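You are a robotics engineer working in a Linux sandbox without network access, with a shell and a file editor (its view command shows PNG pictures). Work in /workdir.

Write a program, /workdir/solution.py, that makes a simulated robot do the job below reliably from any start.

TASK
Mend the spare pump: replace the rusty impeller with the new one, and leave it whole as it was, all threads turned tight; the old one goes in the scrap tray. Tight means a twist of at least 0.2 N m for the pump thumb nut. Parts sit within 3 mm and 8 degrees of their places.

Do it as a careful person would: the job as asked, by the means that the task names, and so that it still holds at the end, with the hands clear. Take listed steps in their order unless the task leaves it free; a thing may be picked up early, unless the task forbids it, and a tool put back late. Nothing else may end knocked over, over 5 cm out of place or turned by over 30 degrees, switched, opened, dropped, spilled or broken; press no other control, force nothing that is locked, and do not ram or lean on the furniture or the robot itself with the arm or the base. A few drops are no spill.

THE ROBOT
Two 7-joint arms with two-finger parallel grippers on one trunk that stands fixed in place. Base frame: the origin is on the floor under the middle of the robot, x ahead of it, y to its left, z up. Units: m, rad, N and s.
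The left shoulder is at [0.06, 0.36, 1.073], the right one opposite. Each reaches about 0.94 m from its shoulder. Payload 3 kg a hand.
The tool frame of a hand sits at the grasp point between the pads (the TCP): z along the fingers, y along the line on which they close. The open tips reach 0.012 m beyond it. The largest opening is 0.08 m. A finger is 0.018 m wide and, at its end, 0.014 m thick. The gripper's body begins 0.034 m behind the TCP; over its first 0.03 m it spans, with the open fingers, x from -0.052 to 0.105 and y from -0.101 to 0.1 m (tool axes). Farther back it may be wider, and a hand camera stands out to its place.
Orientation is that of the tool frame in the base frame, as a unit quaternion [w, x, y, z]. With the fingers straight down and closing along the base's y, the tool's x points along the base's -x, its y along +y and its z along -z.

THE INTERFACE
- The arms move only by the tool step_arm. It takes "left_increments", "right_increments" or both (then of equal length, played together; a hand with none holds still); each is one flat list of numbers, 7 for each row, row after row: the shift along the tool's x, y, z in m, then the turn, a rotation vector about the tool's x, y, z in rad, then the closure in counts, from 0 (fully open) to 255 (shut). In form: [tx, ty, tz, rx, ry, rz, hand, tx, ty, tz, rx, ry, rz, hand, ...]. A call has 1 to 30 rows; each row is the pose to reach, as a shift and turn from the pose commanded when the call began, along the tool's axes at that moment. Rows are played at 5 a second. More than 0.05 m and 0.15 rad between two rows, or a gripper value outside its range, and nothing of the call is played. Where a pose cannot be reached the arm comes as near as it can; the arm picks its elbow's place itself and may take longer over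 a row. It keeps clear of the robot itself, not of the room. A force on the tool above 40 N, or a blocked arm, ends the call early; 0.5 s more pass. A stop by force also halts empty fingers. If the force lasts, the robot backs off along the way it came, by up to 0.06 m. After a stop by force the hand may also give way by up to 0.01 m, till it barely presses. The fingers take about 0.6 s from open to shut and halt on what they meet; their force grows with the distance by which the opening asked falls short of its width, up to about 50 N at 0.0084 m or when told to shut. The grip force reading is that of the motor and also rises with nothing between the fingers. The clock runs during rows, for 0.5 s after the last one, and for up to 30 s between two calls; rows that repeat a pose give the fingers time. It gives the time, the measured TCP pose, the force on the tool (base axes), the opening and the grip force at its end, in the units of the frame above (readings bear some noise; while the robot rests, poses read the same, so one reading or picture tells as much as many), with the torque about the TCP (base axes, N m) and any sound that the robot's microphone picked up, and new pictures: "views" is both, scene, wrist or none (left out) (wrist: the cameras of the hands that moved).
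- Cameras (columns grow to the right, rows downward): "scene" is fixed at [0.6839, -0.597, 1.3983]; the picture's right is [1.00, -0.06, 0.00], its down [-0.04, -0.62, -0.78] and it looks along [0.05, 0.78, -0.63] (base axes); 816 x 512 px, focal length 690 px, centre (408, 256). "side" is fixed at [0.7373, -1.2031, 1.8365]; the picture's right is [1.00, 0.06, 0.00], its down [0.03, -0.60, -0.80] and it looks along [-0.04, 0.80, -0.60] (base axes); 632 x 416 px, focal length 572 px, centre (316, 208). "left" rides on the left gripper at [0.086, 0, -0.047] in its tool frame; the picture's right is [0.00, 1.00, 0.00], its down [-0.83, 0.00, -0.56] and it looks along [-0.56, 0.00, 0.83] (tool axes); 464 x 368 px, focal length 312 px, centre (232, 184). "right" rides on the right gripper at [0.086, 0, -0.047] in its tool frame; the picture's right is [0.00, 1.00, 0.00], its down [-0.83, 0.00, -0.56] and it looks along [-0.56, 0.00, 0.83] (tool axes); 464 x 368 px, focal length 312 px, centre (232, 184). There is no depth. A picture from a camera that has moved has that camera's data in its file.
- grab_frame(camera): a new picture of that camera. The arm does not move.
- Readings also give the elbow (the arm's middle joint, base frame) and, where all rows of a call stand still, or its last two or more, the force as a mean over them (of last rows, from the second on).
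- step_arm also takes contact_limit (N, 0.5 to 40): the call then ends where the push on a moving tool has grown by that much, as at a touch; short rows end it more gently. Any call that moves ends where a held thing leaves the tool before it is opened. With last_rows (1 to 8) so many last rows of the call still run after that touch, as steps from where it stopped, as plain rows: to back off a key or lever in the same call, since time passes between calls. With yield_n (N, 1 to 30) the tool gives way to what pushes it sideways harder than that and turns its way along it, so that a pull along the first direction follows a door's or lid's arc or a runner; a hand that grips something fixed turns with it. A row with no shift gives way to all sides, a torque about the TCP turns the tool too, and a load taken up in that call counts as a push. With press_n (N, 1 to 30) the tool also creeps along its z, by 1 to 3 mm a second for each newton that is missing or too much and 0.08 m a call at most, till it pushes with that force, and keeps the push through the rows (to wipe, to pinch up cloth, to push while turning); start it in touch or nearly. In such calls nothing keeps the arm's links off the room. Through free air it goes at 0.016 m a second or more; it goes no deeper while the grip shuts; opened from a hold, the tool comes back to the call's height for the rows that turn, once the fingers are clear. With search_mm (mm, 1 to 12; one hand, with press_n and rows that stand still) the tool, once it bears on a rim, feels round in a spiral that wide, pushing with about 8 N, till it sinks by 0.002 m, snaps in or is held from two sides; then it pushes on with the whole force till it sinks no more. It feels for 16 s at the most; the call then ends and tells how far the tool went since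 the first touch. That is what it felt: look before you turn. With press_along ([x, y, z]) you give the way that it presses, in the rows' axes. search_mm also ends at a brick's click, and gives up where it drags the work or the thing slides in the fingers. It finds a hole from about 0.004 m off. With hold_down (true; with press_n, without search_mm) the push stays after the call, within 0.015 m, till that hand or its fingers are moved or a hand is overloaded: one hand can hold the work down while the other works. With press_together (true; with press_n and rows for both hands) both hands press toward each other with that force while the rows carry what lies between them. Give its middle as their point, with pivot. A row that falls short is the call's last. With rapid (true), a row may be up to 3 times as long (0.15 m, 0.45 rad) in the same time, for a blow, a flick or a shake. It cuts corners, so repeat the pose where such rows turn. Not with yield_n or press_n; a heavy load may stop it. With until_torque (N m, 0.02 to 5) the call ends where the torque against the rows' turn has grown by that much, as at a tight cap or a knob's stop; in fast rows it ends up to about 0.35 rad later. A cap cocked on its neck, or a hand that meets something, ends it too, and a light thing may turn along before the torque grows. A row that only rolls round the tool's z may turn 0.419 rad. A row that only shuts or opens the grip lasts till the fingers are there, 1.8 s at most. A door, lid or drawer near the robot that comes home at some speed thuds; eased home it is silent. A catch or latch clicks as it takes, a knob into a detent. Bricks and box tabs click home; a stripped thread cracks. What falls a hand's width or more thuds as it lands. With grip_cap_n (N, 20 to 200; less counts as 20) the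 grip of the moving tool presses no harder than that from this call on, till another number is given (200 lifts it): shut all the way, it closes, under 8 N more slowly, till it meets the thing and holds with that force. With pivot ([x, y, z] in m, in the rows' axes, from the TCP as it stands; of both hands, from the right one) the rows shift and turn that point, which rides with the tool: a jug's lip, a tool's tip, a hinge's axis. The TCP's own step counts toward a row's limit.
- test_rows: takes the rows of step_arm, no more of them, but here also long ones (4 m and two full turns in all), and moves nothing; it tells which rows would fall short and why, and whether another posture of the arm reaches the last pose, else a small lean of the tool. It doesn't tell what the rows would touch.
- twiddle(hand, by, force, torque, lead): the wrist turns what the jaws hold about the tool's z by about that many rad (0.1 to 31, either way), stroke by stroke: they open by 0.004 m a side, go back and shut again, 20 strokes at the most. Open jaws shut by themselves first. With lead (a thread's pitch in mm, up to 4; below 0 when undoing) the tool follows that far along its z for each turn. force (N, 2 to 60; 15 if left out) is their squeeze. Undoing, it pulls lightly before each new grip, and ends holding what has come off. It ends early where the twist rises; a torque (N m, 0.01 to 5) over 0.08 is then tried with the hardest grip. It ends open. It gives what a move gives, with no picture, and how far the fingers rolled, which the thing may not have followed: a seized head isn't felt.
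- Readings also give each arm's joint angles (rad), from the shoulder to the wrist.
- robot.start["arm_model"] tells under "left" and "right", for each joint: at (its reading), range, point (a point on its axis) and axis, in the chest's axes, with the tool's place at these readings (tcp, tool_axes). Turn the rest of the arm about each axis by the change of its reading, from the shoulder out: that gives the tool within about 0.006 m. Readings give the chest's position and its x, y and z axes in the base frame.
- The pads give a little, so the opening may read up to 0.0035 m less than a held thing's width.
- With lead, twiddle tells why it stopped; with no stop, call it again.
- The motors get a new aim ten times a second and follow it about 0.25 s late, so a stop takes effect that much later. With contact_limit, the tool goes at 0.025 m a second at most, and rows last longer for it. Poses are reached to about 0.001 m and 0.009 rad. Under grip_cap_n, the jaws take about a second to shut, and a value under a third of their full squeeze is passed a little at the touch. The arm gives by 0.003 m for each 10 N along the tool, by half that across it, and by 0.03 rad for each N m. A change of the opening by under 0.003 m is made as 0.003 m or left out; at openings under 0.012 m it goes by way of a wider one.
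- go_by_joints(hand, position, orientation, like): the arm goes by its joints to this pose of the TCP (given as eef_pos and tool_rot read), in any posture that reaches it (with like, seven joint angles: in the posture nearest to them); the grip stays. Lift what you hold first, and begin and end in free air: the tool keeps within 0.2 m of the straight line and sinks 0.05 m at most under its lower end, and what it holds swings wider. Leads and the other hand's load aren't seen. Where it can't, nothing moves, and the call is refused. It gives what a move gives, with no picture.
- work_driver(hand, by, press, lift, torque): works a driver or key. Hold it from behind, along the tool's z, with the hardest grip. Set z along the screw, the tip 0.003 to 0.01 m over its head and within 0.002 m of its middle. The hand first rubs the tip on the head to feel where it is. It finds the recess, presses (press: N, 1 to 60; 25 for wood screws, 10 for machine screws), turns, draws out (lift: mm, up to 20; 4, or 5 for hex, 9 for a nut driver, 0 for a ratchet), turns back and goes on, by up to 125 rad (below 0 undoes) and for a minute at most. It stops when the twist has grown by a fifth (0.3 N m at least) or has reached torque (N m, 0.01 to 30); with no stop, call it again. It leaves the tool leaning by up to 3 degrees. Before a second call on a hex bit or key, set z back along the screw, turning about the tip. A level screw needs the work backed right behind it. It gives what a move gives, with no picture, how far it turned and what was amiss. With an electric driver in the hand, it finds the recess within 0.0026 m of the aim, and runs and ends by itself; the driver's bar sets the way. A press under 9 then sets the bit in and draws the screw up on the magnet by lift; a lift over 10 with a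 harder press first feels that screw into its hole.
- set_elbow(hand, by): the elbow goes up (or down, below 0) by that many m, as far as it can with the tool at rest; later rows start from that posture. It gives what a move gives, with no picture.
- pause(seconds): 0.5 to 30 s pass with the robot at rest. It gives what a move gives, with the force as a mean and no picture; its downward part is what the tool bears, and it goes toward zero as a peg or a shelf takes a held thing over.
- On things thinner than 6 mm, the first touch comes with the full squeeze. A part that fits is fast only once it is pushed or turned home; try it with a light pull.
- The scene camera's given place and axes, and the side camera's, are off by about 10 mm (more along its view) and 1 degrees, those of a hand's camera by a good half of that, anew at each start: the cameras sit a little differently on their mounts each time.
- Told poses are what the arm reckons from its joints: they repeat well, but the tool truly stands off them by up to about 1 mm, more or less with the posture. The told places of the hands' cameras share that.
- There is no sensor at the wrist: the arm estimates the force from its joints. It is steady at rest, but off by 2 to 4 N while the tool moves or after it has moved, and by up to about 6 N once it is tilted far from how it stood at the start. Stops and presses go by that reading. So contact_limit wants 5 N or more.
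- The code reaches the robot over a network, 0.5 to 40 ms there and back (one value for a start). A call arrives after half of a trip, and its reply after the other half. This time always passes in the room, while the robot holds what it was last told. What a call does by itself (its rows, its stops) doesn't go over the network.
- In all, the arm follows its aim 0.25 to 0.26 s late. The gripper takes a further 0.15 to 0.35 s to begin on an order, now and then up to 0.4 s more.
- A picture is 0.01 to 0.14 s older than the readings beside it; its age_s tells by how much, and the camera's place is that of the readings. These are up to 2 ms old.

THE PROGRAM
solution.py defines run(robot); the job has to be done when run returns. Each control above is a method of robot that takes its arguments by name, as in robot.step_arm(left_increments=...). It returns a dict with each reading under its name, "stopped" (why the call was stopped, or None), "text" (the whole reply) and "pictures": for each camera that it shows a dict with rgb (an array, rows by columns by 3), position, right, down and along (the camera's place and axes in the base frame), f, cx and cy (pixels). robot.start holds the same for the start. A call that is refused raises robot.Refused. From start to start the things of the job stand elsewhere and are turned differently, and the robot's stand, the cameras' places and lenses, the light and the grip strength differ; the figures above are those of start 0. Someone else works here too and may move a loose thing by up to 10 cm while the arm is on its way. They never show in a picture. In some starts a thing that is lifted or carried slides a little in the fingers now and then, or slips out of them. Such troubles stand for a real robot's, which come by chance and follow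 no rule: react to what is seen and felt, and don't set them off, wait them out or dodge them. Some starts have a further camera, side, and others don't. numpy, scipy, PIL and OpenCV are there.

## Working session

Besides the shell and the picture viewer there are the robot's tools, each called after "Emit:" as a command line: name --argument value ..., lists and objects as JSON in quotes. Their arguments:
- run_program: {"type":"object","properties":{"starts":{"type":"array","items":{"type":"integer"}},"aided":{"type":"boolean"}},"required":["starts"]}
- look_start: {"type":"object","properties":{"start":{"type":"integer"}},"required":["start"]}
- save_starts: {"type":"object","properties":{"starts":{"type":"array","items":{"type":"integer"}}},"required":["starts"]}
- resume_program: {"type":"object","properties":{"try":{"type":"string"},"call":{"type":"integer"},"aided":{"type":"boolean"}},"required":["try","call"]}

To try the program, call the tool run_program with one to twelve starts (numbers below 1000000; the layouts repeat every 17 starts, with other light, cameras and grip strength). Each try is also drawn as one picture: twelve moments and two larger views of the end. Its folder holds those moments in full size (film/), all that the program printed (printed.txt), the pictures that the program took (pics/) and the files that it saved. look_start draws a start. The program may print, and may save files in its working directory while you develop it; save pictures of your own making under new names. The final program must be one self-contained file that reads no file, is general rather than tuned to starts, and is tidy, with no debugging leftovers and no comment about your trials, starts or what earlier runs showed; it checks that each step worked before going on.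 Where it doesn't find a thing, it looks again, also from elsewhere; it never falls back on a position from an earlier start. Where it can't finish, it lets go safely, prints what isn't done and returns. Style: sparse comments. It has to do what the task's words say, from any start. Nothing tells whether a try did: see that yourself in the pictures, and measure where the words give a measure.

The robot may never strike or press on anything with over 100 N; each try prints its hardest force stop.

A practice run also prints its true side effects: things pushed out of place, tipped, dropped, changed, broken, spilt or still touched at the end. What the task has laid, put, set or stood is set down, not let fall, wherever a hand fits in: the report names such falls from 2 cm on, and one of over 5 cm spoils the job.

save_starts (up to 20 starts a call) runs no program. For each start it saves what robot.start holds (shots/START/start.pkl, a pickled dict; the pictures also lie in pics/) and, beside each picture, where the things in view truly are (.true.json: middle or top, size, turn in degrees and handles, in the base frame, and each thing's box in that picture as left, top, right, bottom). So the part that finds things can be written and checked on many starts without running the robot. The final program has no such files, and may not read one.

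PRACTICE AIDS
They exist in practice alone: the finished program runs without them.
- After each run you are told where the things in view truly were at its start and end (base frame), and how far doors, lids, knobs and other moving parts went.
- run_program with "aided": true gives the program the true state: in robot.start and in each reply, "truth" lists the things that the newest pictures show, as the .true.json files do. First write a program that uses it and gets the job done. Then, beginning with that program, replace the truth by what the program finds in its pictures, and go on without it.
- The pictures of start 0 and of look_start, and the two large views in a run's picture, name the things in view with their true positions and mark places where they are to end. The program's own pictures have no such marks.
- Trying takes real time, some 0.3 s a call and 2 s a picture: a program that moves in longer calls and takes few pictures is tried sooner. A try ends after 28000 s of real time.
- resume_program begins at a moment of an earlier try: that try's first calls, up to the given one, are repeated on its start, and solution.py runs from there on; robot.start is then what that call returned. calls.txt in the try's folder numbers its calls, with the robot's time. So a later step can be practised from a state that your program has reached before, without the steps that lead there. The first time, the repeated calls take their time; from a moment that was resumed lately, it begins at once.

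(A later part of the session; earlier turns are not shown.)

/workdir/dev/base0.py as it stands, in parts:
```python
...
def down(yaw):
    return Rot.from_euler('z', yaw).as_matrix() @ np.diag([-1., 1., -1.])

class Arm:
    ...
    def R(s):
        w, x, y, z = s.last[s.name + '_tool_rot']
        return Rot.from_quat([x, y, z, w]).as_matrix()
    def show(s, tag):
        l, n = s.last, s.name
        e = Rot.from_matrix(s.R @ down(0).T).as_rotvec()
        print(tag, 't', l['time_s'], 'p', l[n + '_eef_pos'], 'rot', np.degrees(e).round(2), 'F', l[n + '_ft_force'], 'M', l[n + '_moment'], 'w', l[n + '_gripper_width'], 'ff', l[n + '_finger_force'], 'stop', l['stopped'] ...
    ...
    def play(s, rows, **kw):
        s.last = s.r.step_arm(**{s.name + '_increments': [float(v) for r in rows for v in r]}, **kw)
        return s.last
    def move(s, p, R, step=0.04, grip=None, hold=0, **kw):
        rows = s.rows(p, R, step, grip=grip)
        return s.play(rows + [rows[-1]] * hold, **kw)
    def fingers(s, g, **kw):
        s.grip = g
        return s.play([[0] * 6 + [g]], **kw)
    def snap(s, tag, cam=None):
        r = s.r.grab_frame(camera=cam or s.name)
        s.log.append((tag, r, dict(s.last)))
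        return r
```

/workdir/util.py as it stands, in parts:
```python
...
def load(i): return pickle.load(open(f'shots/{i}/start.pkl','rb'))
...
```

```bash
cd /workdir; ls -R runs/003_start2 | head -80; grep -v '^left_\|^chest' runs/003_start2/printed.txt | cut -c1-700; cut -c1-200 runs/003_start2/calls.txt
```

```text
runs/003_start2:
calls.txt
film
film.png
log.pkl
pics
printed.txt
solution.py

runs/003_start2/film:
00_0s.png
01_5s.png
02_11s.png
03_16s.png
04_24s.png
05_27s.png
06_27s.png
07_80s.png
08_141s.png
09_201s.png
10_210s.png
11_210s.png

runs/003_start2/pics:
000_left.json
000_left.png
000_right.json
000_right.png
000_scene.json
000_scene.png
000_side.json
000_side.png
005_right.json
005_right.png
008_right.json
008_right.png
012_right.json
012_right.png
015_right.json
015_right.png
023_right.json
023_right.png
025_right.json
025_right.png
027_right.json
027_right.png
029_right.json
029_right.png
033_right.json
033_right.png
035_right.json
035_right.png
037_right.json
037_right.png
038_scene.json
038_scene.png
040_right.json
040_right.png
043_right.json
043_right.png
046_right.json
046_right.png
049_right.json
049_right.png
051_right.json
051_right.png
052_scene.json
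052_scene.png
/workdir/runs/003_start2 ['.link', 'solution.py', 'printed.txt', 'pics']
[{'name': 'new impeller', 'centre': [0.596, -0.216, 0.758], 'size': [0.066, 0.066, 0.036], 'yaw': -163.0, 'tilt': 0, 'foot_top_z': [0.74, 0.776]}, {'name': 'clear pump cover', 'centre': [0.669, -0.095, 0.812], 'size': [0.124, 0.118, 0.04], 'yaw': -45.0, 'tilt': 0, 'foot_top_z': [0.792, 0.832]}, {'name': 'pump thumb nut', 'centre': [0.702, -0.062, 0.809], 'size': [0.027, 0.027, 0.015], 'yaw': -45.0, 'tilt': 0, 'foot_top_z': [0.802, 0.817]}, {'name': 'pump thumb nut', 'centre': [0.605, -0.088, 0.809], 'size': [0.027, 0.027, 0.015], 'yaw': -45.0, 'tilt': 0, 'foot_top_z': [0.802, 0.817]}, {'name': 'pump thumb nut', 'centre': [0.676, -0.159, 0.809], 'size': [0.027, 0.027, 0.015], 'yaw': -45.0, 't
left t 3.1 p [0.4013, 0.3994, 1.0998] rot [ 0.    0.   -0.11] F [0.2, 0.5, -0.3] M [-0.06, -0.2, -0.1] w 0.0802 ff 0.2 stop None
view t 5.1 p [0.6615, -0.1028, 0.9613] rot [-0.11  0.23  0.  ] F [0.1, -1.7, -2.4] M [0.09, -0.01, 0.29] w 0.0802 ff 0.0 stop None
view t 5.8 p [0.6606, -0.1026, 0.9612] rot [ 0.11 -0.46  0.  ] F [0.6, -0.9, -2.4] M [0.03, 0.07, 0.3] w 0.0802 ff 0.0 stop None
view t 7.8 p [0.661, -0.1032, 0.9108] rot [ 0.12  0.24 44.92] F [1.3, -0.6, 0.3] M [0.16, 0.07, 0.18] w 0.0802 ff 0.0 stop None
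view t 8.6 p [0.661, -0.1034, 0.9105] rot [ 0.12  0.24 44.67] F [1.1, -0.4, 0.2] M [0.11, 0.07, 0.18] w 0.0802 ff 0.0 stop None
view t 11.3 p [0.661, -0.1027, 0.9118] rot [  0.35  -0.35 -28.96] F [0.2, -0.3, -1.0] M [0.34, -0.03, 0.15] w 0.0802 ff 0.0 stop None
view t 12.1 p [0.6608, -0.1027, 0.9104] rot [ -0.46  -0.12 -28.35] F [0.3, -0.4, -1.1] M [0.19, 0.0, 0.1] w 0.0802 ff 0.1 stop None
view t 14.1 p [0.6612, -0.1037, 0.8719] rot [ 0.11  0.23 17.25] F [-1.5, -0.6, 0.6] M [0.19, -0.08, 0.34] w 0.0802 ff 0.1 stop None
view t 14.8 p [0.6605, -0.1028, 0.8701] rot [ 0.23 -0.23 17.14] F [-1.5, -0.7, 0.6] M [0.25, -0.15, 0.33] w 0.0802 ff 0.0 stop None
dict_keys(['stopped', 'text', 'taken', 'truth', 'pictures'])
taken
0.76 {'stopped': None, 'text': 'every row is in reach', 'every row is in reach': '', 'truth': [{'name': 'new impeller', 'centre': [0.596, -0.216, 0.758], 'size': [0.066, 0.066, 0.036], 'yaw': -163.0, 'tilt': 0, 'foot_top_z': [0.74, 0.776]}, {'name': 'clear pump cover', 'centre': [0.669, -0.095, 0.812], 'size': [0.124, 0.118, 0.04], 'yaw': -45.0, 'tilt': 0, 'foot_top_z': [0.792, 0.832]}, {'name': 'pump thumb nut', 'centre': [0.702, -0.062, 0.809], 'size': [0.027, 0.027, 0.015], 'yaw': -45.0, 'tilt': 0, 'foot_top_z': [0.802, 0.817]}, {'name': 'pump thumb nut', 'centre': [0.605, -0.088, 0.809], 'size': [0.027, 0.027, 0.015], 'yaw': -45.0, 'tilt': 0, 'foot_top_z': [0.802, 0.817]}, {'name': 'pump
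0.79 {'stopped': None, 'text': 'every row is in reach', 'every row is in reach': '', 'truth': [{'name': 'new impeller', 'centre': [0.596, -0.216, 0.758], 'size': [0.066, 0.066, 0.036], 'yaw': -163.0, 'tilt': 0, 'foot_top_z': [0.74, 0.776]}, {'name': 'clear pump cover', 'centre': [0.669, -0.095, 0.812], 'size': [0.124, 0.118, 0.04], 'yaw': -45.0, 'tilt': 0, 'foot_top_z': [0.792, 0.832]}, {'name': 'pump thumb nut', 'centre': [0.702, -0.062, 0.809], 'size': [0.027, 0.027, 0.015], 'yaw': -45.0, 'tilt': 0, 'foot_top_z': [0.802, 0.817]}, {'name': 'pump thumb nut', 'centre': [0.605, -0.088, 0.809], 'size': [0.027, 0.027, 0.015], 'yaw': -45.0, 'tilt': 0, 'foot_top_z': [0.802, 0.817]}, {'name': 'pump
0.8 {'stopped': None, 'text': 'every row is in reach', 'every row is in reach': '', 'truth': [{'name': 'new impeller', 'centre': [0.596, -0.216, 0.758], 'size': [0.066, 0.066, 0.036], 'yaw': -163.0, 'tilt': 0, 'foot_top_z': [0.74, 0.776]}, {'name': 'clear pump cover', 'centre': [0.669, -0.095, 0.812], 'size': [0.124, 0.118, 0.04], 'yaw': -45.0, 'tilt': 0, 'foot_top_z': [0.792, 0.832]}, {'name': 'pump thumb nut', 'centre': [0.702, -0.062, 0.809], 'size': [0.027, 0.027, 0.015], 'yaw': -45.0, 'tilt': 0, 'foot_top_z': [0.802, 0.817]}, {'name': 'pump thumb nut', 'centre': [0.605, -0.088, 0.809], 'size': [0.027, 0.027, 0.015], 'yaw': -45.0, 'tilt': 0, 'foot_top_z': [0.802, 0.817]}, {'name': 'pump 
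0.81 {'stopped': None, 'text': 'right hand would fall short: row 5 (row 5: the arm is stretched; short by 0.005 m and 0.017 rad; no clear posture reaches the last pose from here; it does with the tool turned by [0.332, -0.401, 0.0] rad about the base axes)', 'right hand would fall short': 'row 5 (row 5: the arm is stretched; short by 0.005 m and 0.017 rad; no clear posture reaches the last pose from here; it does with the tool turned by [0.332, -0.401, 0.0] rad about the base axes)', 'truth': [{'name': 'new impeller', 'centre': [0.596, -0.216, 0.758], 'size': [0.066, 0.066, 0.036], 'yaw': -163.0, 'tilt': 0, 'foot_top_z': [0.74, 0.776]}, {'name': 'clear pump cover', 'centre': [0.669, -0.095, 
0.82 {'stopped': None, 'text': 'right hand would fall short: row 5 (row 5: the arm is stretched; short by 0.016 m and 0.035 rad; no clear posture reaches the last pose from here; it does with the tool turned by [0.332, -0.401, 0.0] rad about the base axes)', 'right hand would fall short': 'row 5 (row 5: the arm is stretched; short by 0.016 m and 0.035 rad; no clear posture reaches the last pose from here; it does with the tool turned by [0.332, -0.401, 0.0] rad about the base axes)', 'truth': [{'name': 'new impeller', 'centre': [0.596, -0.216, 0.758], 'size': [0.066, 0.066, 0.036], 'yaw': -163.0, 'tilt': 0, 'foot_top_z': [0.74, 0.776]}, {'name': 'clear pump cover', 'centre': [0.669, -0.095, 
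nut [ 0.676 -0.159  0.809] 1.832509829196102
at nut t 27.2 p [0.6761, -0.1589, 0.816] rot [ 0.12  0.24 46.16] F [1.3, 0.0, 2.0] M [0.03, 0.08, 0.17] w 0.046 ff 0.1 stop None
shut t 29.1 p [0.6755, -0.1582, 0.8158] rot [ 0.12  0.24 46.16] F [0.1, 2.1, 1.4] M [0.11, 0.03, 0.15] w 0.0266 ff 18.0 stop None
time_s: 80.5
right_eef_pos: [0.6757, -0.158, 0.8217]
right_tool_rot: [0.005, 0.993, 0.119, 0.001]
right_ft_force: [-0.3, 0.4, -1.2]
right_mean force: [-0.33, 0.34, -1.29]
right_moment: [0.13, -0.07, 0.15]
right_gripper_width: 0.041
right_finger_force: 0.1
right_joint angles: [-0.258, 0.775, 0.635, 1.789, -0.639, 0.792, -2.674]
right_elbow: [0.3319, -0.381, 1.252]
fingers rolled: -12.008
strokes: 5
time_s: 140.9
right_eef_pos: [0.6751, -0.1575, 0.825]
right_tool_rot: [0.001, 0.988, -0.157, 0.005]
right_ft_force: [1.3, -1.5, -1.3]
right_mean force: [1.26, -1.55, -1.2]
right_moment: [0.14, 0.28, 0.1]
right_gripper_width: 0.041
right_finger_force: 0.0
right_joint angles: [-0.173, 0.723, 0.532, 1.808, -0.529, 0.749, -2.18]
right_elbow: [0.3262, -0.3639, 1.2628]
fingers rolled: -12.008
strokes: 5
time_s: 201.5
right_eef_pos: [0.6756, -0.1581, 0.8292]
right_tool_rot: [0.001, 0.905, -0.424, 0.013]
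right_ft_force: [1.6, 0.0, 0.2]
right_mean force: [1.6, -0.03, 0.17]
right_moment: [-0.02, 0.24, 0.23]
right_gripper_width: 0.041
right_finger_force: 0.1
right_joint angles: [-0.079, 0.677, 0.428, 1.826, -0.438, 0.714, -1.667]
right_elbow: [0.318, -0.346, 1.2719]
fingers rolled: -12.008
strokes: 5
time_s: 209.6
right_eef_pos: [0.6758, -0.1577, 0.8348]
right_tool_rot: [0.012, 0.867, 0.498, 0.007]
right_ft_force: [1.0, 0.0, -4.2]
right_moment: [0.09, 0.17, 0.12]
right_gripper_width: 0.0262
right_finger_force: 27.8
right_joint angles: [-0.353, 0.798, 0.752, 1.798, -0.75, 0.833, -3.41]
right_elbow: [0.331, -0.4, 1.251]
fingers rolled: -1.92
strokes: 2
stopped: it has come off its thread and is still held
1 3.1 s step_arm
2 5.1 s step_arm
3 5.8 s step_arm
4 5.9 s grab_frame
5 7.8 s step_arm
6 8.6 s step_arm
7 8.6 s grab_frame
8 11.3 s step_arm
9 12.1 s step_arm
10 12.1 s grab_frame
11 14.1 s step_arm
12 14.8 s step_arm
13 14.8 s grab_frame
14 14.9 s test_rows
15 14.9 s test_rows
16 15.0 s test_rows
17 15.0 s test_rows
18 15.1 s test_rows
19 16.4 s step_arm
20 16.4 s grab_frame
21 17.6 s step_arm
22 17.6 s grab_frame
23 20.2 s step_arm
24 20.2 s grab_frame
25 20.9 s step_arm
26 21.0 s grab_frame
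27 23.5 s step_arm
28 25.1 s step_arm
29 25.1 s grab_frame
30 25.9 s step_arm
31 25.9 s grab_frame
32 27.2 s step_arm
33 27.3 s grab_frame
34 27.3 s grab_frame
35 29.1 s step_arm
36 29.1 s grab_frame
37 80.5 s twiddle
38 80.5 s grab_frame
39 140.9 s twiddle
40 140.9 s grab_frame
41 201.5 s twiddle
42 201.5 s grab_frame
43 209.6 s twiddle
44 209.6 s grab_frame
45 209.7 s grab_frame
```

View /workdir/runs/003_start2/film.png

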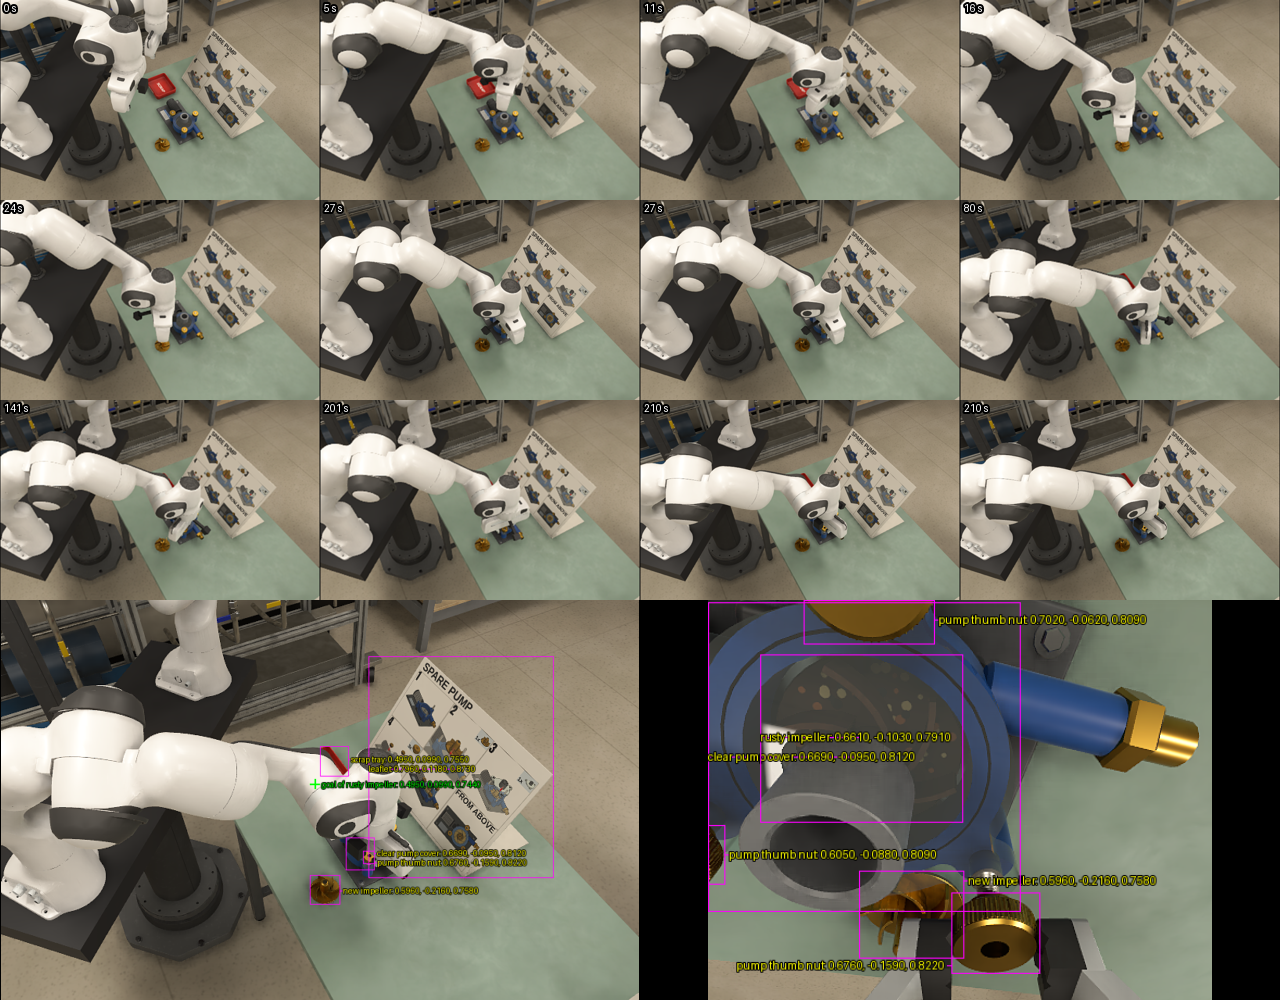

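```bash
cd /workdir; cat > mont.py <<'E'
import sys,cv2,numpy as np,os
def mont(files,out,cols=4,scale=1.0,crop=None):
    ims=[]
    for f in files:
        im=cv2.imread(f) if isinstance(f,str) else f
        if crop: im=im[crop[1]:crop[3],crop[0]:crop[2]]
        im=cv2.resize(im,None,fx=scale,fy=scale,interpolation=cv2.INTER_CUBIC if scale>1 else cv2.INTER_AREA)
        if ims and im.shape!=ims[0].shape: im=cv2.resize(im,ims[0].shape[1::-1])
        if isinstance(f,str): cv2.putText(im,os.path.basename(f)[:-4],(4,16),0,.5,(0,255,255),1)
        ims.append(im)
    while len(ims)%cols: ims.append(ims[0]*0)
    cv2.imwrite(out,np.vstack([np.hstack(ims[j:j+cols]) for j in range(0,len(ims),cols)]))
if __name__=='__main__':
    crop=[int(v) for v in os.environ['CROP'].split(',')] if 'CROP' in os.environ else None
    mont(sys.argv[3:],'tmp/m.png',int(sys.argv[1]),float(sys.argv[2]),crop)
E
python3 mont.py 4 1 $(ls runs/003_start2/pics/*right.png | tail -n +2)
```

```text
(no output)
```

View /workdir/tmp/m.png

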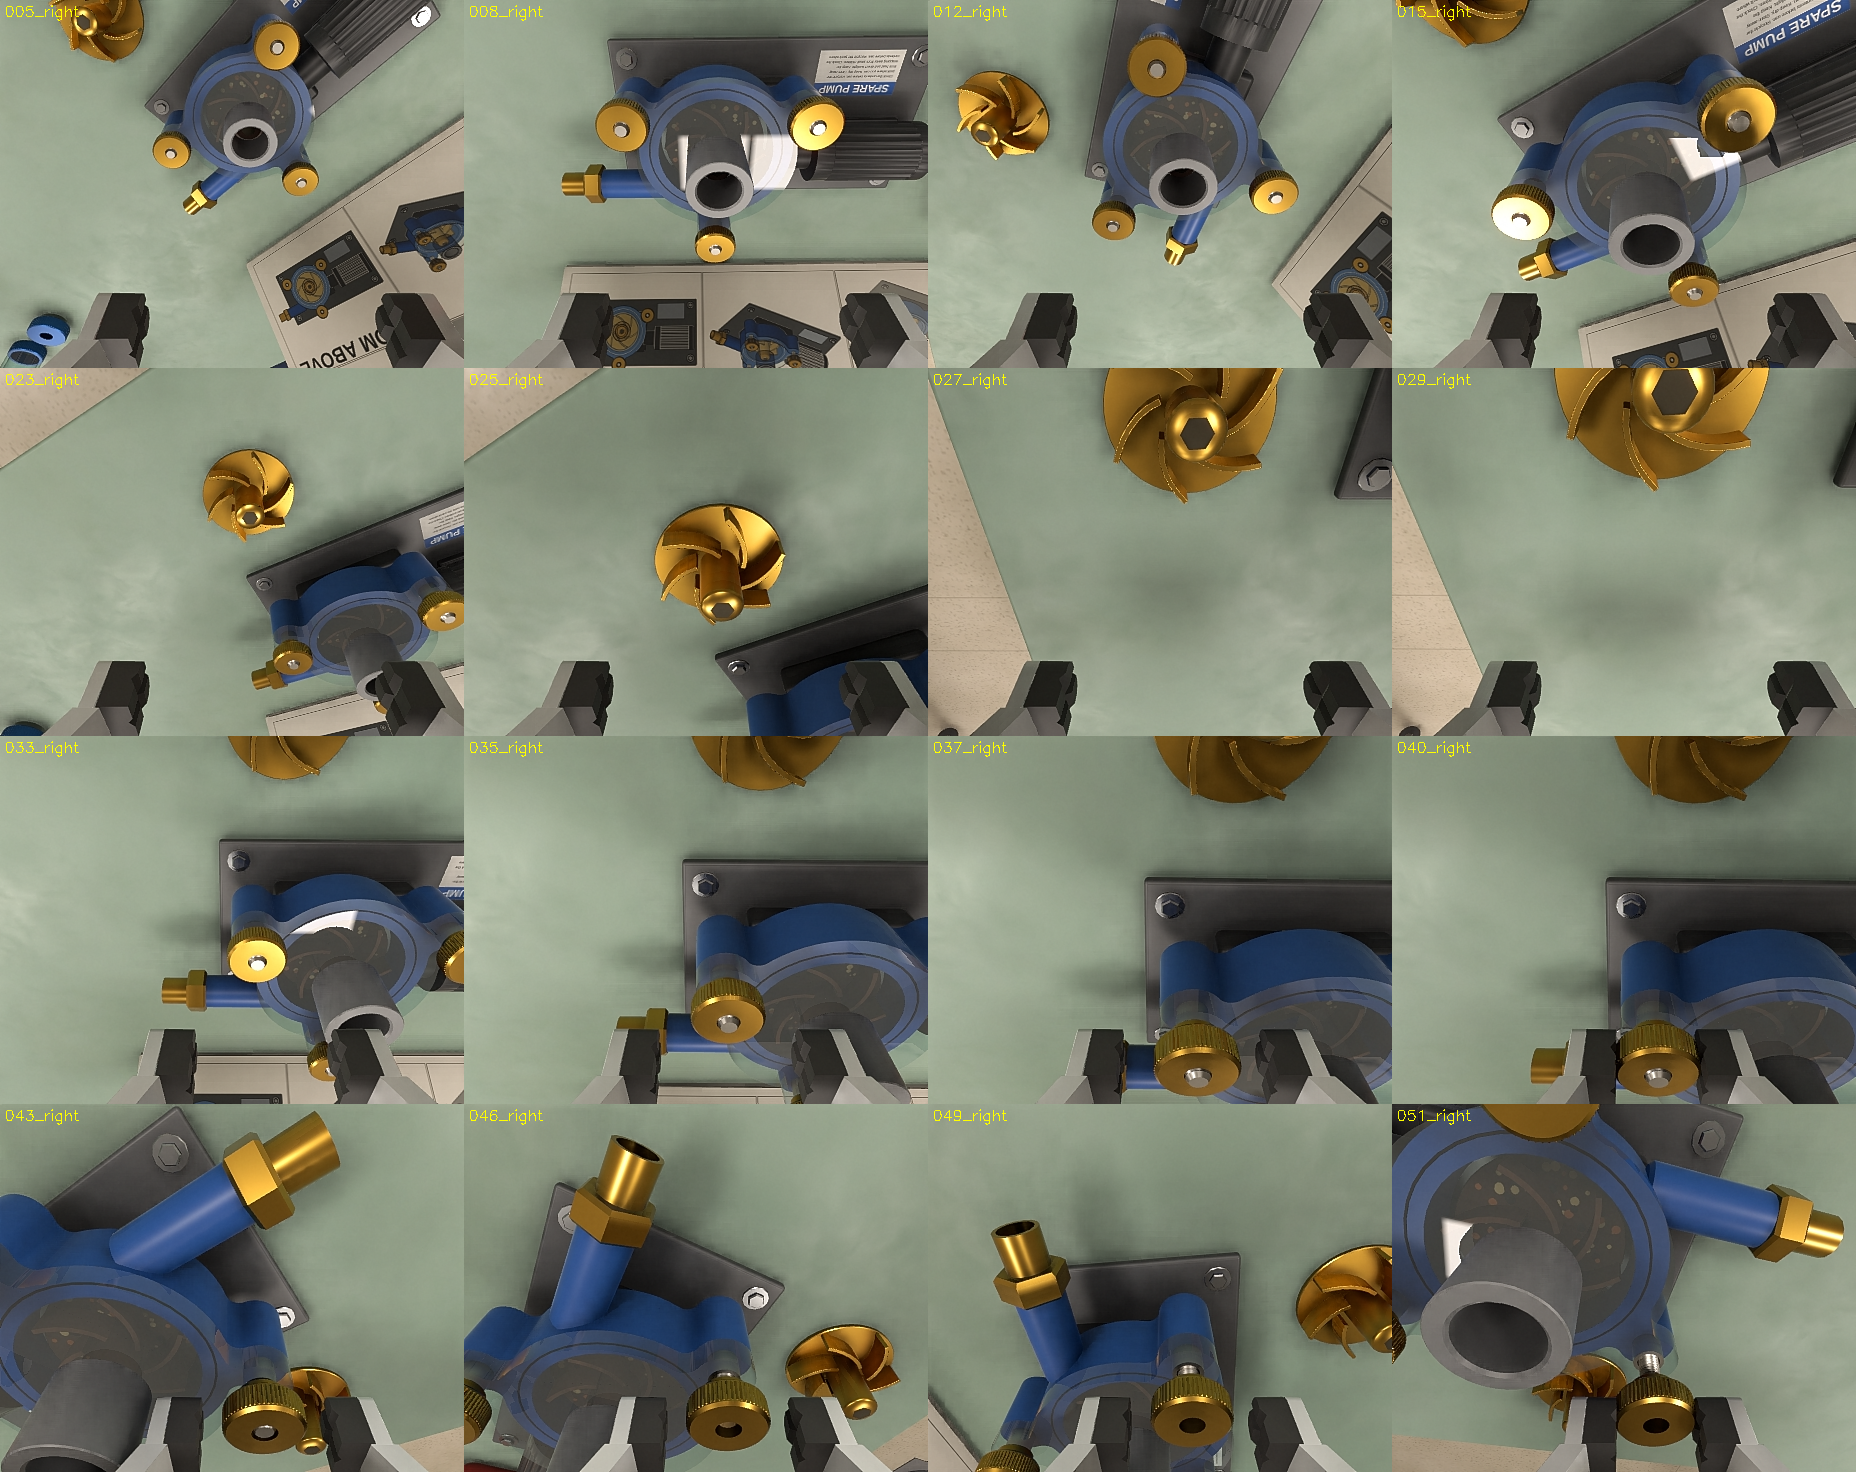

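```bash
cd /workdir; python3 -c "
import pickle
L=pickle.load(open('runs/003_start2/log.pkl','rb'))
for tag,r,l in L[-8:]:
    print(tag,l['right_eef_pos'],[(t['centre'],t['yaw'],t['tilt'],t['foot_top_z']) for t in r['truth'] if 'nut' in t['name'] and t['centre'][1]<-.15])
import numpy as np
from scipy.spatial.transform import Rotation as Rot
for tag,r,l in L:
    if 'right' not in r['pictures']: continue
    p=r['pictures']['right'];w,x,y,z=l['right_tool_rot'];R=Rot.from_quat([x,y,z,w]).as_matrix()
    print((R.T@(p['position']-l['right_eef_pos'])).round(4),(R.T@p['right']).round(4),(R.T@p['along']).round(4),p['age_s'])
"
cat > dev/e2.py <<'E'
def run(robot):
    a = Arm(robot, 'right'); a.grip = 255
    c = np.array([0.661, -0.103, 0])
    def tr(name):
        r = a.snap('tr')
        print([(t['centre'], t['yaw'], t['tilt']) for t in r['truth'] if name in t['name']])
    a.show('start')
    a.move(a.p + [0, 0, 0.04], a.R, step=0.01); a.show('up')
    spots = [(0.50, -0.08), (0.53, -0.11), (0.56, -0.14)]
    def put(k, dz):
        a.move([*spots[k], 0.87], down(0.8)); a.move([*spots[k], 0.77], down(0.8)); a.show('over')
        a.move([*spots[k], 0.745], down(0.8), step=0.002, contact_limit=5); a.show('down'); tr('nut')
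        a.fingers(110); a.move([*spots[k], 0.87], down(0.8)); tr('nut')
    put(0, 0)
    for k, n in ((1, (0.605, -0.088)), (2, (0.702, -0.062))):
        y0, y1 = np.radians(-45), np.radians(135)
        a.move([*n, 0.87], down(y0), grip=120)
        a.move([*n, 0.817], down(y0), step=0.01); a.move([*n, 0.817], down(y0)); a.show('at')
        z = 0.817
        for j in range(20):
            a.fingers(255, grip_cap_n=200 if j == 0 else 20); a.show(' shut')
            rows = [[0, 0, -0.00075 * i / 8, 0, 0, -np.pi * i / 8, 255] for i in range(1, 9)]
            a.play(rows); a.show(' turned')
            z += 0.00075
            if j % 2: tr('nut')
            if j >= 6:
                z0 = a.p[2]
                a.play([[0, 0, -0.001 * i, 0, 0, 0, 255] for i in range(1, 4)]); a.show(' pull')
                if a.p[2] - z0 > 0.0025 and a.last['right_ft_force'][2] > -4: break
            a.fingers(135); a.show(' open')
            a.play([[0, 0, 0, 0, 0, np.pi * i / 8, 135] for i in range(1, 9)])
            a.move([*n, z], down(y0)); a.show(' back')
        tr('nut')
        a.move(a.p + [0, 0, 0.04], a.R, step=0.01); a.show('up')
        put(k, 0)
    for dz, yaw in ((0.91, 0.78), (0.88, 0)):
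        a.move(c + [0, 0, dz], down(yaw), grip=0); a.snap('nonuts')
    pickle.dump(a.log, open('log.pkl', 'wb'))
E
cat dev/base0.py dev/e2.py > solution.py
```

```text
nut [0.6761, -0.1589, 0.816] [([0.676, -0.159, 0.809], -45.0, 0, [0.802, 0.817])]
nut [0.6761, -0.1589, 0.816] [([0.676, -0.159, 0.809], -45.0, 0, [0.802, 0.817])]
nut [0.6755, -0.1582, 0.8158] [([0.676, -0.159, 0.809], -45.0, 0, [0.802, 0.817])]
tw [0.6757, -0.158, 0.8217] [([0.676, -0.159, 0.812], -78.0, 0, [0.804, 0.819])]
tw [0.6751, -0.1575, 0.825] [([0.676, -0.159, 0.814], -111.0, 0, [0.807, 0.822])]
tw [0.6756, -0.1581, 0.8292] [([0.676, -0.159, 0.817], -145.0, 0, [0.809, 0.824])]
tw [0.6758, -0.1577, 0.8348] [([0.676, -0.159, 0.822], -36.0, 1, [0.815, 0.83])]
nut [0.6758, -0.1577, 0.8348] [([0.676, -0.159, 0.822], -36.0, 1, [0.815, 0.83])]
[ 0.0858 -0.0003 -0.0477] [ 1.e-03  1.e+00 -5.e-04] [-0.5617  0.0011  0.8273] 0.029
[ 0.086  -0.0002 -0.0476] [7.0000e-04 1.0001e+00 1.0000e-04] [-5.625e-01  3.000e-04  8.268e-01] 0.033
[ 0.0857  0.     -0.0478] [ 0.0012  1.     -0.001 ] [-0.5621  0.0015  0.8271] 0.04
[ 0.086   0.0003 -0.048 ] [1.e-03 1.e+00 9.e-04] [-5.622e-01 -1.000e-04  8.270e-01] 0.034
[ 0.0861 -0.0003 -0.0479] [1.e-04 1.e+00 3.e-04] [-5.619e-01 -2.000e-04  8.272e-01] 0.029
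[ 0.0859  0.0003 -0.0474] [-7.0e-04  1.0e+00  1.5e-03] [-0.5623 -0.0016  0.8269] 0.045
[ 0.0861 -0.0005 -0.0475] [2.5e-03 1.0e+00 3.0e-04] [-0.5627  0.0012  0.8267] 0.043
[ 0.0859  0.0004 -0.0476] [4.e-04 1.e+00 6.e-04] [-5.628e-01 -2.000e-04  8.266e-01] 0.025
[ 0.086  -0.0001 -0.0474] [ 2.5e-03  1.0e+00 -1.0e-04] [-0.5644  0.0015  0.8255] 0.043
[ 0.086   0.0001 -0.0476] [ 2.e-03  1.e+00 -1.e-04] [-0.5617  0.0013  0.8274] 0.025
[ 0.0859 -0.     -0.0477] [-7.0e-04  1.0e+00  1.1e-03] [-0.5626 -0.0013  0.8268] 0.052
[ 0.0859  0.0003 -0.0477] [9.0000e-04 1.0001e+00 2.0000e-04] [-5.622e-01  3.000e-04  8.270e-01] 0.041
[ 0.0857 -0.0001 -0.0474] [-2.000e-04  9.999e-01  6.000e-04] [-5.618e-01 -6.000e-04  8.273e-01] 0.032
[ 0.0856  0.0003 -0.0476] [-5.0e-04  1.0e+00 -1.7e-03] [-0.5612  0.0012  0.8276] 0.045
[ 0.0856  0.0001 -0.0477] [2.0e-04 1.0e+00 1.3e-03] [-0.5616 -0.0009  0.8274] 0.048
[ 0.0858 -0.0003 -0.0476] [ 1.e-04  1.e+00 -5.e-04] [-5.617e-01  5.000e-04  8.272e-01] 0.027
```

Emit:
resume_program --try "003_start2" --call 43 --aided true

```text
start 2: the program crashed; ended at 215 s after 4 calls; force stops 0; side effects: sp nut is still touched; picture: runs/004_start2/film.png
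truly, at the start (base frame, m): new impeller middle [0.596, -0.216, 0.758], turned -163.0 degrees; clear pump cover middle [0.669, -0.095, 0.812], turned -45.0 degrees; pump thumb nut middle [0.702, -0.062, 0.809], turned -45.0 degrees; pump thumb nut middle [0.605, -0.088, 0.809], turned -45.0 degrees; pump thumb nut middle [0.676, -0.159, 0.809], turned -45.0 degrees; rusty impeller middle [0.661, -0.103, 0.791], turned -45.0 degrees; scrap top [0.495, 0.099, 0.744], turned -45.0 degrees; scrap tray middle [0.495, 0.099, 0.755], turned -45.0 degrees; leaflet middle [0.796, 0.118, 0.873], turned -44.0 degrees
truly, at the end (base frame, m): new impeller middle [0.596, -0.216, 0.758], turned -163.0 degrees; clear pump cover middle [0.669, -0.095, 0.812], turned -45.0 degrees; pump thumb nut middle [0.702, -0.062, 0.809], turned -45.0 degrees; pump thumb nut middle [0.605, -0.088, 0.809], turned -45.0 degrees; pump thumb nut middle [0.644, -0.144, 0.861], turned -5.0 degrees; rusty impeller middle [0.661, -0.103, 0.791], turned -45.0 degrees; scrap top [0.495, 0.099, 0.744], turned -45.0 degrees; leaflet middle [0.796, 0.118, 0.873], turned -44.0 degrees; scrap tray middle [0.495, 0.099, 0.755], turned -45.0 degrees
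start t 209.6 p [0.6757, -0.1575, 0.835] rot [   0.97   -1.66 -120.25] F [1.0, 0.0, -4.2] M [0.09, 0.17, 0.12] w 0.0262 ff 28.1 stop it has come off its thread and is still held
up t 211.1 p [0.6748, -0.1574, 0.8747] rot [   0.97   -1.66 -120.25] F [0.4, -0.1, -2.6] M [0.07, 0.12, 0.1] w 0.0262 ff 19.2 stop None
over t 215.2 p [0.643, -0.1429, 0.8739] rot [  0.76  -1.27 -89.02] F [-1.0, -0.6, -1.3] M [0.01, -0.1, 0.07] w 0.0262 ff 19.2 stop None
Traceback (most recent call last):
  File "solution.py", line 53, in run
    put(0, 0)
    ~~~^^^^^^
  File "solution.py", line 51, in put
    a.move([*spots[k], 0.745], down(0.8), step=0.002, contact_limit=5); a.show('down'); tr('nut')
    ~~~~~~^^^^^^^^^^^^^^^^^^^^^^^^^^^^^^^^^^^^^^^^^^^^^^^^^^^^^^^^^^^^
  File "solution.py", line 32, in move
    return s.play(rows + [rows[-1]] * hold, **kw)
           ~~~~~~^^^^^^^^^^^^^^^^^^^^^^^^^^^^^^^^
  File "solution.py", line 28, in play
    s.last = s.r.step_arm(**{s.name + '_increments': [float(v) for r in rows for v in r]}, **kw)
             ~~~~~~~~~~~~^^^^^^^^^^^^^^^^^^^^^^^^^^^^^^^^^^^^^^^^^^^^^^^^^^^^^^^^^^^^^^^^^^^^^^^
Refused: increments must be a list of 7 to 210 entries
```

```bash
cd /workdir; cat > dev/base0.py <<'E'
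import numpy as np, pickle, os
from scipy.spatial.transform import Rotation as Rot

def down(yaw):
    return Rot.from_euler('z', yaw).as_matrix() @ np.diag([-1., 1., -1.])
wrap = lambda a: (a + np.pi) % (2 * np.pi) - np.pi

class Arm:
    def __init__(s, robot, name):
        s.r, s.name, s.last, s.grip = robot, name, robot.start, 0
        s.log = []
        s.sync()
    def sync(s):
        s.cp, s.cR = s.p, s.R
    @property
    def p(s): return np.array(s.last[s.name + '_eef_pos'])
    @property
    def F(s): return np.array(s.last[s.name + '_ft_force'])
    @property
    def R(s):
        w, x, y, z = s.last[s.name + '_tool_rot']
        return Rot.from_quat([x, y, z, w]).as_matrix()
    def yaw_of(s, R):
        q = s.last[s.name + '_joint angles']; sg = 1 if s.name == 'left' else -1
        guess = np.arctan2(s.p[1] - sg * .36, s.p[0] - .06) + sg * q[6]
        return guess + wrap(np.arctan2(-R[1, 0], -R[0, 0]) - guess)
    def show(s, tag):
        l, n = s.last, s.name
        y = s.yaw_of(s.R)
        e = Rot.from_matrix(s.R @ down(y).T).as_rotvec()
        print(tag, 't', l['time_s'], 'p', l[n + '_eef_pos'], 'err', ((s.p - s.cp) * 1000).round(1), 'yaw', np.degrees(y).round(1), 'tilt', np.degrees(e[:2]).round(1), 'F', l[n + '_ft_force'], 'M', l[n + '_moment'], 'w', l[n + '_gripper_width'], 'ff', l[n + '_finger_force'], l['stopped'] or '', {k: v for k, v in l.items() if not k.startswith(('left', 'right', 'chest', 'time', 'text', 'stopped', 'truth', 'pictures'))} or '')
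    def poses(s, poses, **kw):
        while poses:
            part, poses = poses[:30], poses[30:]
            rows = [[*(s.cR.T @ (p - s.cp)), *Rot.from_matrix(s.cR.T @ R).as_rotvec(), g] for p, R, g in part]
            s.last = s.r.step_arm(**{s.name + '_increments': [float(v) for r in rows for v in r]}, **kw)
            if s.last['stopped'] or 'press_n' in kw or 'yield_n' in kw:
                s.sync(); break
            s.cp, s.cR = part[-1][:2]
        return s.last
    def move(s, p=None, yaw=None, step=0.04, turn=0.14, grip=None, hold=0, **kw):
        if grip is not None: s.grip = grip
        y0 = s.yaw_of(s.cR); t0 = Rot.from_matrix(s.cR @ down(y0).T).as_rotvec()
        p = s.cp if p is None else np.array(p, float); yaw = y0 if yaw is None else yaw
        n = int(max(1, np.ceil(np.linalg.norm(p - s.cp) / step), np.ceil(abs(yaw - y0) / turn)))
        P = [(s.cp + (p - s.cp) * u, Rot.from_rotvec(t0 * (1 - u)).as_matrix() @ down(y0 + (yaw - y0) * u), s.grip) for u in np.arange(1, n + 1) / n]
        return s.poses(P + [P[-1]] * hold, **kw)
    def fingers(s, g, **kw):
        s.grip = g
        return s.poses([(s.cp, s.cR, g)], **kw)
    def pause(s, t=0.5):
        s.last = s.r.pause(seconds=t)
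    def snap(s, tag, cam=None):
        r = s.r.grab_frame(camera=cam or s.name)
        s.log.append((tag, r, dict(s.last)))
        pickle.dump(s.log, open(f'log_{s.name}.pkl', 'wb'))
        return r
    def tr(s, name):
        r = s.snap('tr')
        print('   TRUTH', [(t['centre'], t['yaw'], t['tilt']) for t in r['truth'] if name in t['name']])
E
cat > dev/e2.py <<'E'
def run(robot):
    a = Arm(robot, 'right'); a.grip = 255
    c = np.array([0.661, -0.103, 0])
    a.show('start')
    a.move(a.p + [0, 0, 0.04], step=0.01); a.show('up')
    for k in range(4): a.pause(); a.show('pause')
    spots = [(0.50, -0.06), (0.53, -0.09), (0.56, -0.12)]
    spots = [(x - 0.025, y - 0.025) for x, y in spots]
    def put(k):
        a.move([*spots[k], 0.87], 0.8); a.move([*spots[k], 0.77]); a.show('over')
        for j in range(3): a.pause(); a.show('pause')
        a.move([*spots[k], 0.745], step=0.002, contact_limit=5); a.show('down'); a.tr('nut')
        a.fingers(110); a.show('open'); a.move([*spots[k], 0.87]); a.show('up'); a.tr('nut')
    put(0)
    for k, n in ((1, (0.605, -0.088)), (2, (0.702, -0.062))):
        y0, y1 = np.radians(-45), np.radians(135)
        a.move([*n, 0.87], y0, grip=120)
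        z = 0.818
        a.move([*n, z], step=0.01, hold=3); a.show('at')
        for j in range(20):
            a.fingers(255, grip_cap_n=200 if j == 0 or k == 2 else 20); a.show(' shut')
            z += 0.000625
            a.move([*n, z], y1, turn=0.4, rapid=True); a.show(' turned')
            if j >= 10:
                z0 = a.p[2]; f0 = a.F[2]
                a.move([*n, z + 0.003], step=0.001); a.show(' pull'); a.tr('nut')
                if a.F[2] - f0 > -3: break
                a.move([*n, z])
            a.fingers(135)
            a.move([*n, z], y0, turn=0.4)
        a.move(a.cp + [0, 0, 0.04], step=0.01); a.show('up')
        put(k)
    for dz, yaw in ((0.91, 0.78), (0.88, 0)):
        a.move(c + [0, 0, dz], yaw, grip=0); a.snap('nonuts')
E
cat dev/base0.py dev/e2.py > solution.py
```

```text
(no output)
```

Emit:
resume_program --try "003_start2" --call 43 --aided true

```text
start 2: the program ran to its end; ended at 448 s after 154 calls; force stops 0; side effects: none; picture: runs/005_start2/film.png
truly, at the start (base frame, m): new impeller middle [0.596, -0.216, 0.758], turned -163.0 degrees; clear pump cover middle [0.669, -0.095, 0.812], turned -45.0 degrees; pump thumb nut middle [0.702, -0.062, 0.809], turned -45.0 degrees; pump thumb nut middle [0.605, -0.088, 0.809], turned -45.0 degrees; pump thumb nut middle [0.676, -0.159, 0.809], turned -45.0 degrees; rusty impeller middle [0.661, -0.103, 0.791], turned -45.0 degrees; scrap top [0.495, 0.099, 0.744], turned -45.0 degrees; scrap tray middle [0.495, 0.099, 0.755], turned -45.0 degrees; leaflet middle [0.796, 0.118, 0.873], turned -44.0 degrees
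truly, at the end (base frame, m): new impeller middle [0.596, -0.216, 0.758], turned -163.0 degrees; clear pump cover middle [0.668, -0.095, 0.812], turned -45.0 degrees; pump thumb nut middle [0.535, -0.146, 0.748], turned -127.0 degrees; pump thumb nut middle [0.498, -0.11, 0.748], turned 43.0 degrees; pump thumb nut middle [0.47, -0.078, 0.748], turned 126.0 degrees; rusty impeller middle [0.661, -0.103, 0.791], turned -45.0 degrees; scrap top [0.495, 0.099, 0.744], turned -45.0 degrees; leaflet middle [0.796, 0.118, 0.873], turned -44.0 degrees; scrap tray middle [0.495, 0.099, 0.755], turned -45.0 degrees
9, 0.2, -1.7] M [0.13, 0.09, 0.17] w 0.0258 ff 36.8  
 turned t 421.2 p [0.7013, -0.0608, 0.8249] err [-0.7  1.2  0. ] yaw 135.1 tilt [0.1 0.2] F [1.1, 1.0, -1.6] M [0.31, 0.07, 0.14] w 0.0258 ff 36.9  
 pull t 422.5 p [0.7013, -0.0608, 0.8249] err [-0.7  1.2 -3. ] yaw 135.3 tilt [0.1 0.2] F [4.1, 2.6, -7.7] M [0.3, -0.02, 0.13] w 0.0258 ff 37.4  
   TRUTH [([0.702, -0.062, 0.816], 141.0, 0), ([0.47, -0.078, 0.748], 126.0, 0)]
 shut t 428.1 p [0.7024, -0.0619, 0.8243] err [ 0.4  0.1 -0.6] yaw -45.0 tilt [0.1 0.3] F [2.2, 0.8, -0.3] M [0.15, 0.28, 0.23] w 0.0258 ff 36.7  
 turned t 430.2 p [0.7012, -0.0605, 0.8254] err [-0.8  1.5 -0.1] yaw 135.3 tilt [0.2 0.4] F [-3.8, -0.9, -0.4] M [0.3, 0.01, 0.12] w 0.0258 ff 36.8  
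 pull t 431.6 p [0.7007, -0.0607, 0.8281] err [-1.3  1.3 -0.4] yaw 135.2 tilt [0.2 0.4] F [-1.6, 1.1, -2.2] M [0.23, -0.04, 0.11] w 0.0258 ff 37.0  
   TRUTH [([0.702, -0.062, 0.82], -38.0, 0), ([0.47, -0.078, 0.748], 126.0, 0)]
up t 433.2 p [0.7019, -0.0619, 0.8683] err [-0.1  0.1 -0.2] yaw 135.0 tilt [0.2 0.2] F [-0.6, 0.7, -1.8] M [-0.03, -0.13, 0.28] w 0.0258 ff 36.5  
over t 437.3 p [0.5354, -0.145, 0.7699] err [ 0.4  0.  -0.1] yaw 46.3 tilt [ 0.3 -0. ] F [2.1, 0.5, 0.7] M [0.07, 0.19, 0.34] w 0.0258 ff 37.2  
pause t 438.3 p [0.5351, -0.1451, 0.7696] err [ 0.1 -0.1 -0.4] yaw 45.8 tilt [0.1 0. ] F [1.9, 0.4, 0.2] M [-0.05, 0.2, 0.39] w 0.0258 ff 37.2  
pause t 439.3 p [0.5351, -0.1451, 0.7696] err [ 0.1 -0.1 -0.4] yaw 45.8 tilt [0.1 0. ] F [1.9, 0.4, 0.2] M [-0.06, 0.18, 0.39] w 0.0258 ff 37.1  
pause t 440.4 p [0.5351, -0.1451, 0.7696] err [ 0.1 -0.1 -0.4] yaw 45.8 tilt [0.1 0. ] F [1.9, 0.3, 0.3] M [-0.03, 0.19, 0.38] w 0.0258 ff 36.8  
down t 442.9 p [0.5349, -0.1449, 0.7558] err [0. 0. 0.] yaw 45.8 tilt [0.1 0. ] F [2.1, -1.3, 0.5] M [0.26, 0.18, 0.32] w 0.0258 ff 37.3 stopped in row 10 (right hand): the force on the tool changed by as much as was asked; the commanded pose now lies on the row's line, as far along as the tool got 
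   TRUTH [([0.535, -0.146, 0.748], -127.0, 0), ([0.505, -0.117, 0.748], 45.0, 0), ([0.47, -0.078, 0.748], 126.0, 0)]
open t 444.1 p [0.5349, -0.1449, 0.7558] err [0. 0. 0.] yaw 45.8 tilt [0.1 0. ] F [2.3, -1.1, 0.5] M [0.25, 0.18, 0.32] w 0.046 ff 0.1  
up t 445.2 p [0.535, -0.1455, 0.8694] err [ 0.  -0.5 -0.6] yaw 45.8 tilt [ 0.2 -0.1] F [0.6, -2.1, -1.1] M [0.29, 0.01, 0.14] w 0.046 ff 0.1  
   TRUTH [([0.535, -0.146, 0.748], -127.0, 0), ([0.498, -0.11, 0.748], 43.0, 0), ([0.47, -0.078, 0.748], 126.0, 0)]
```

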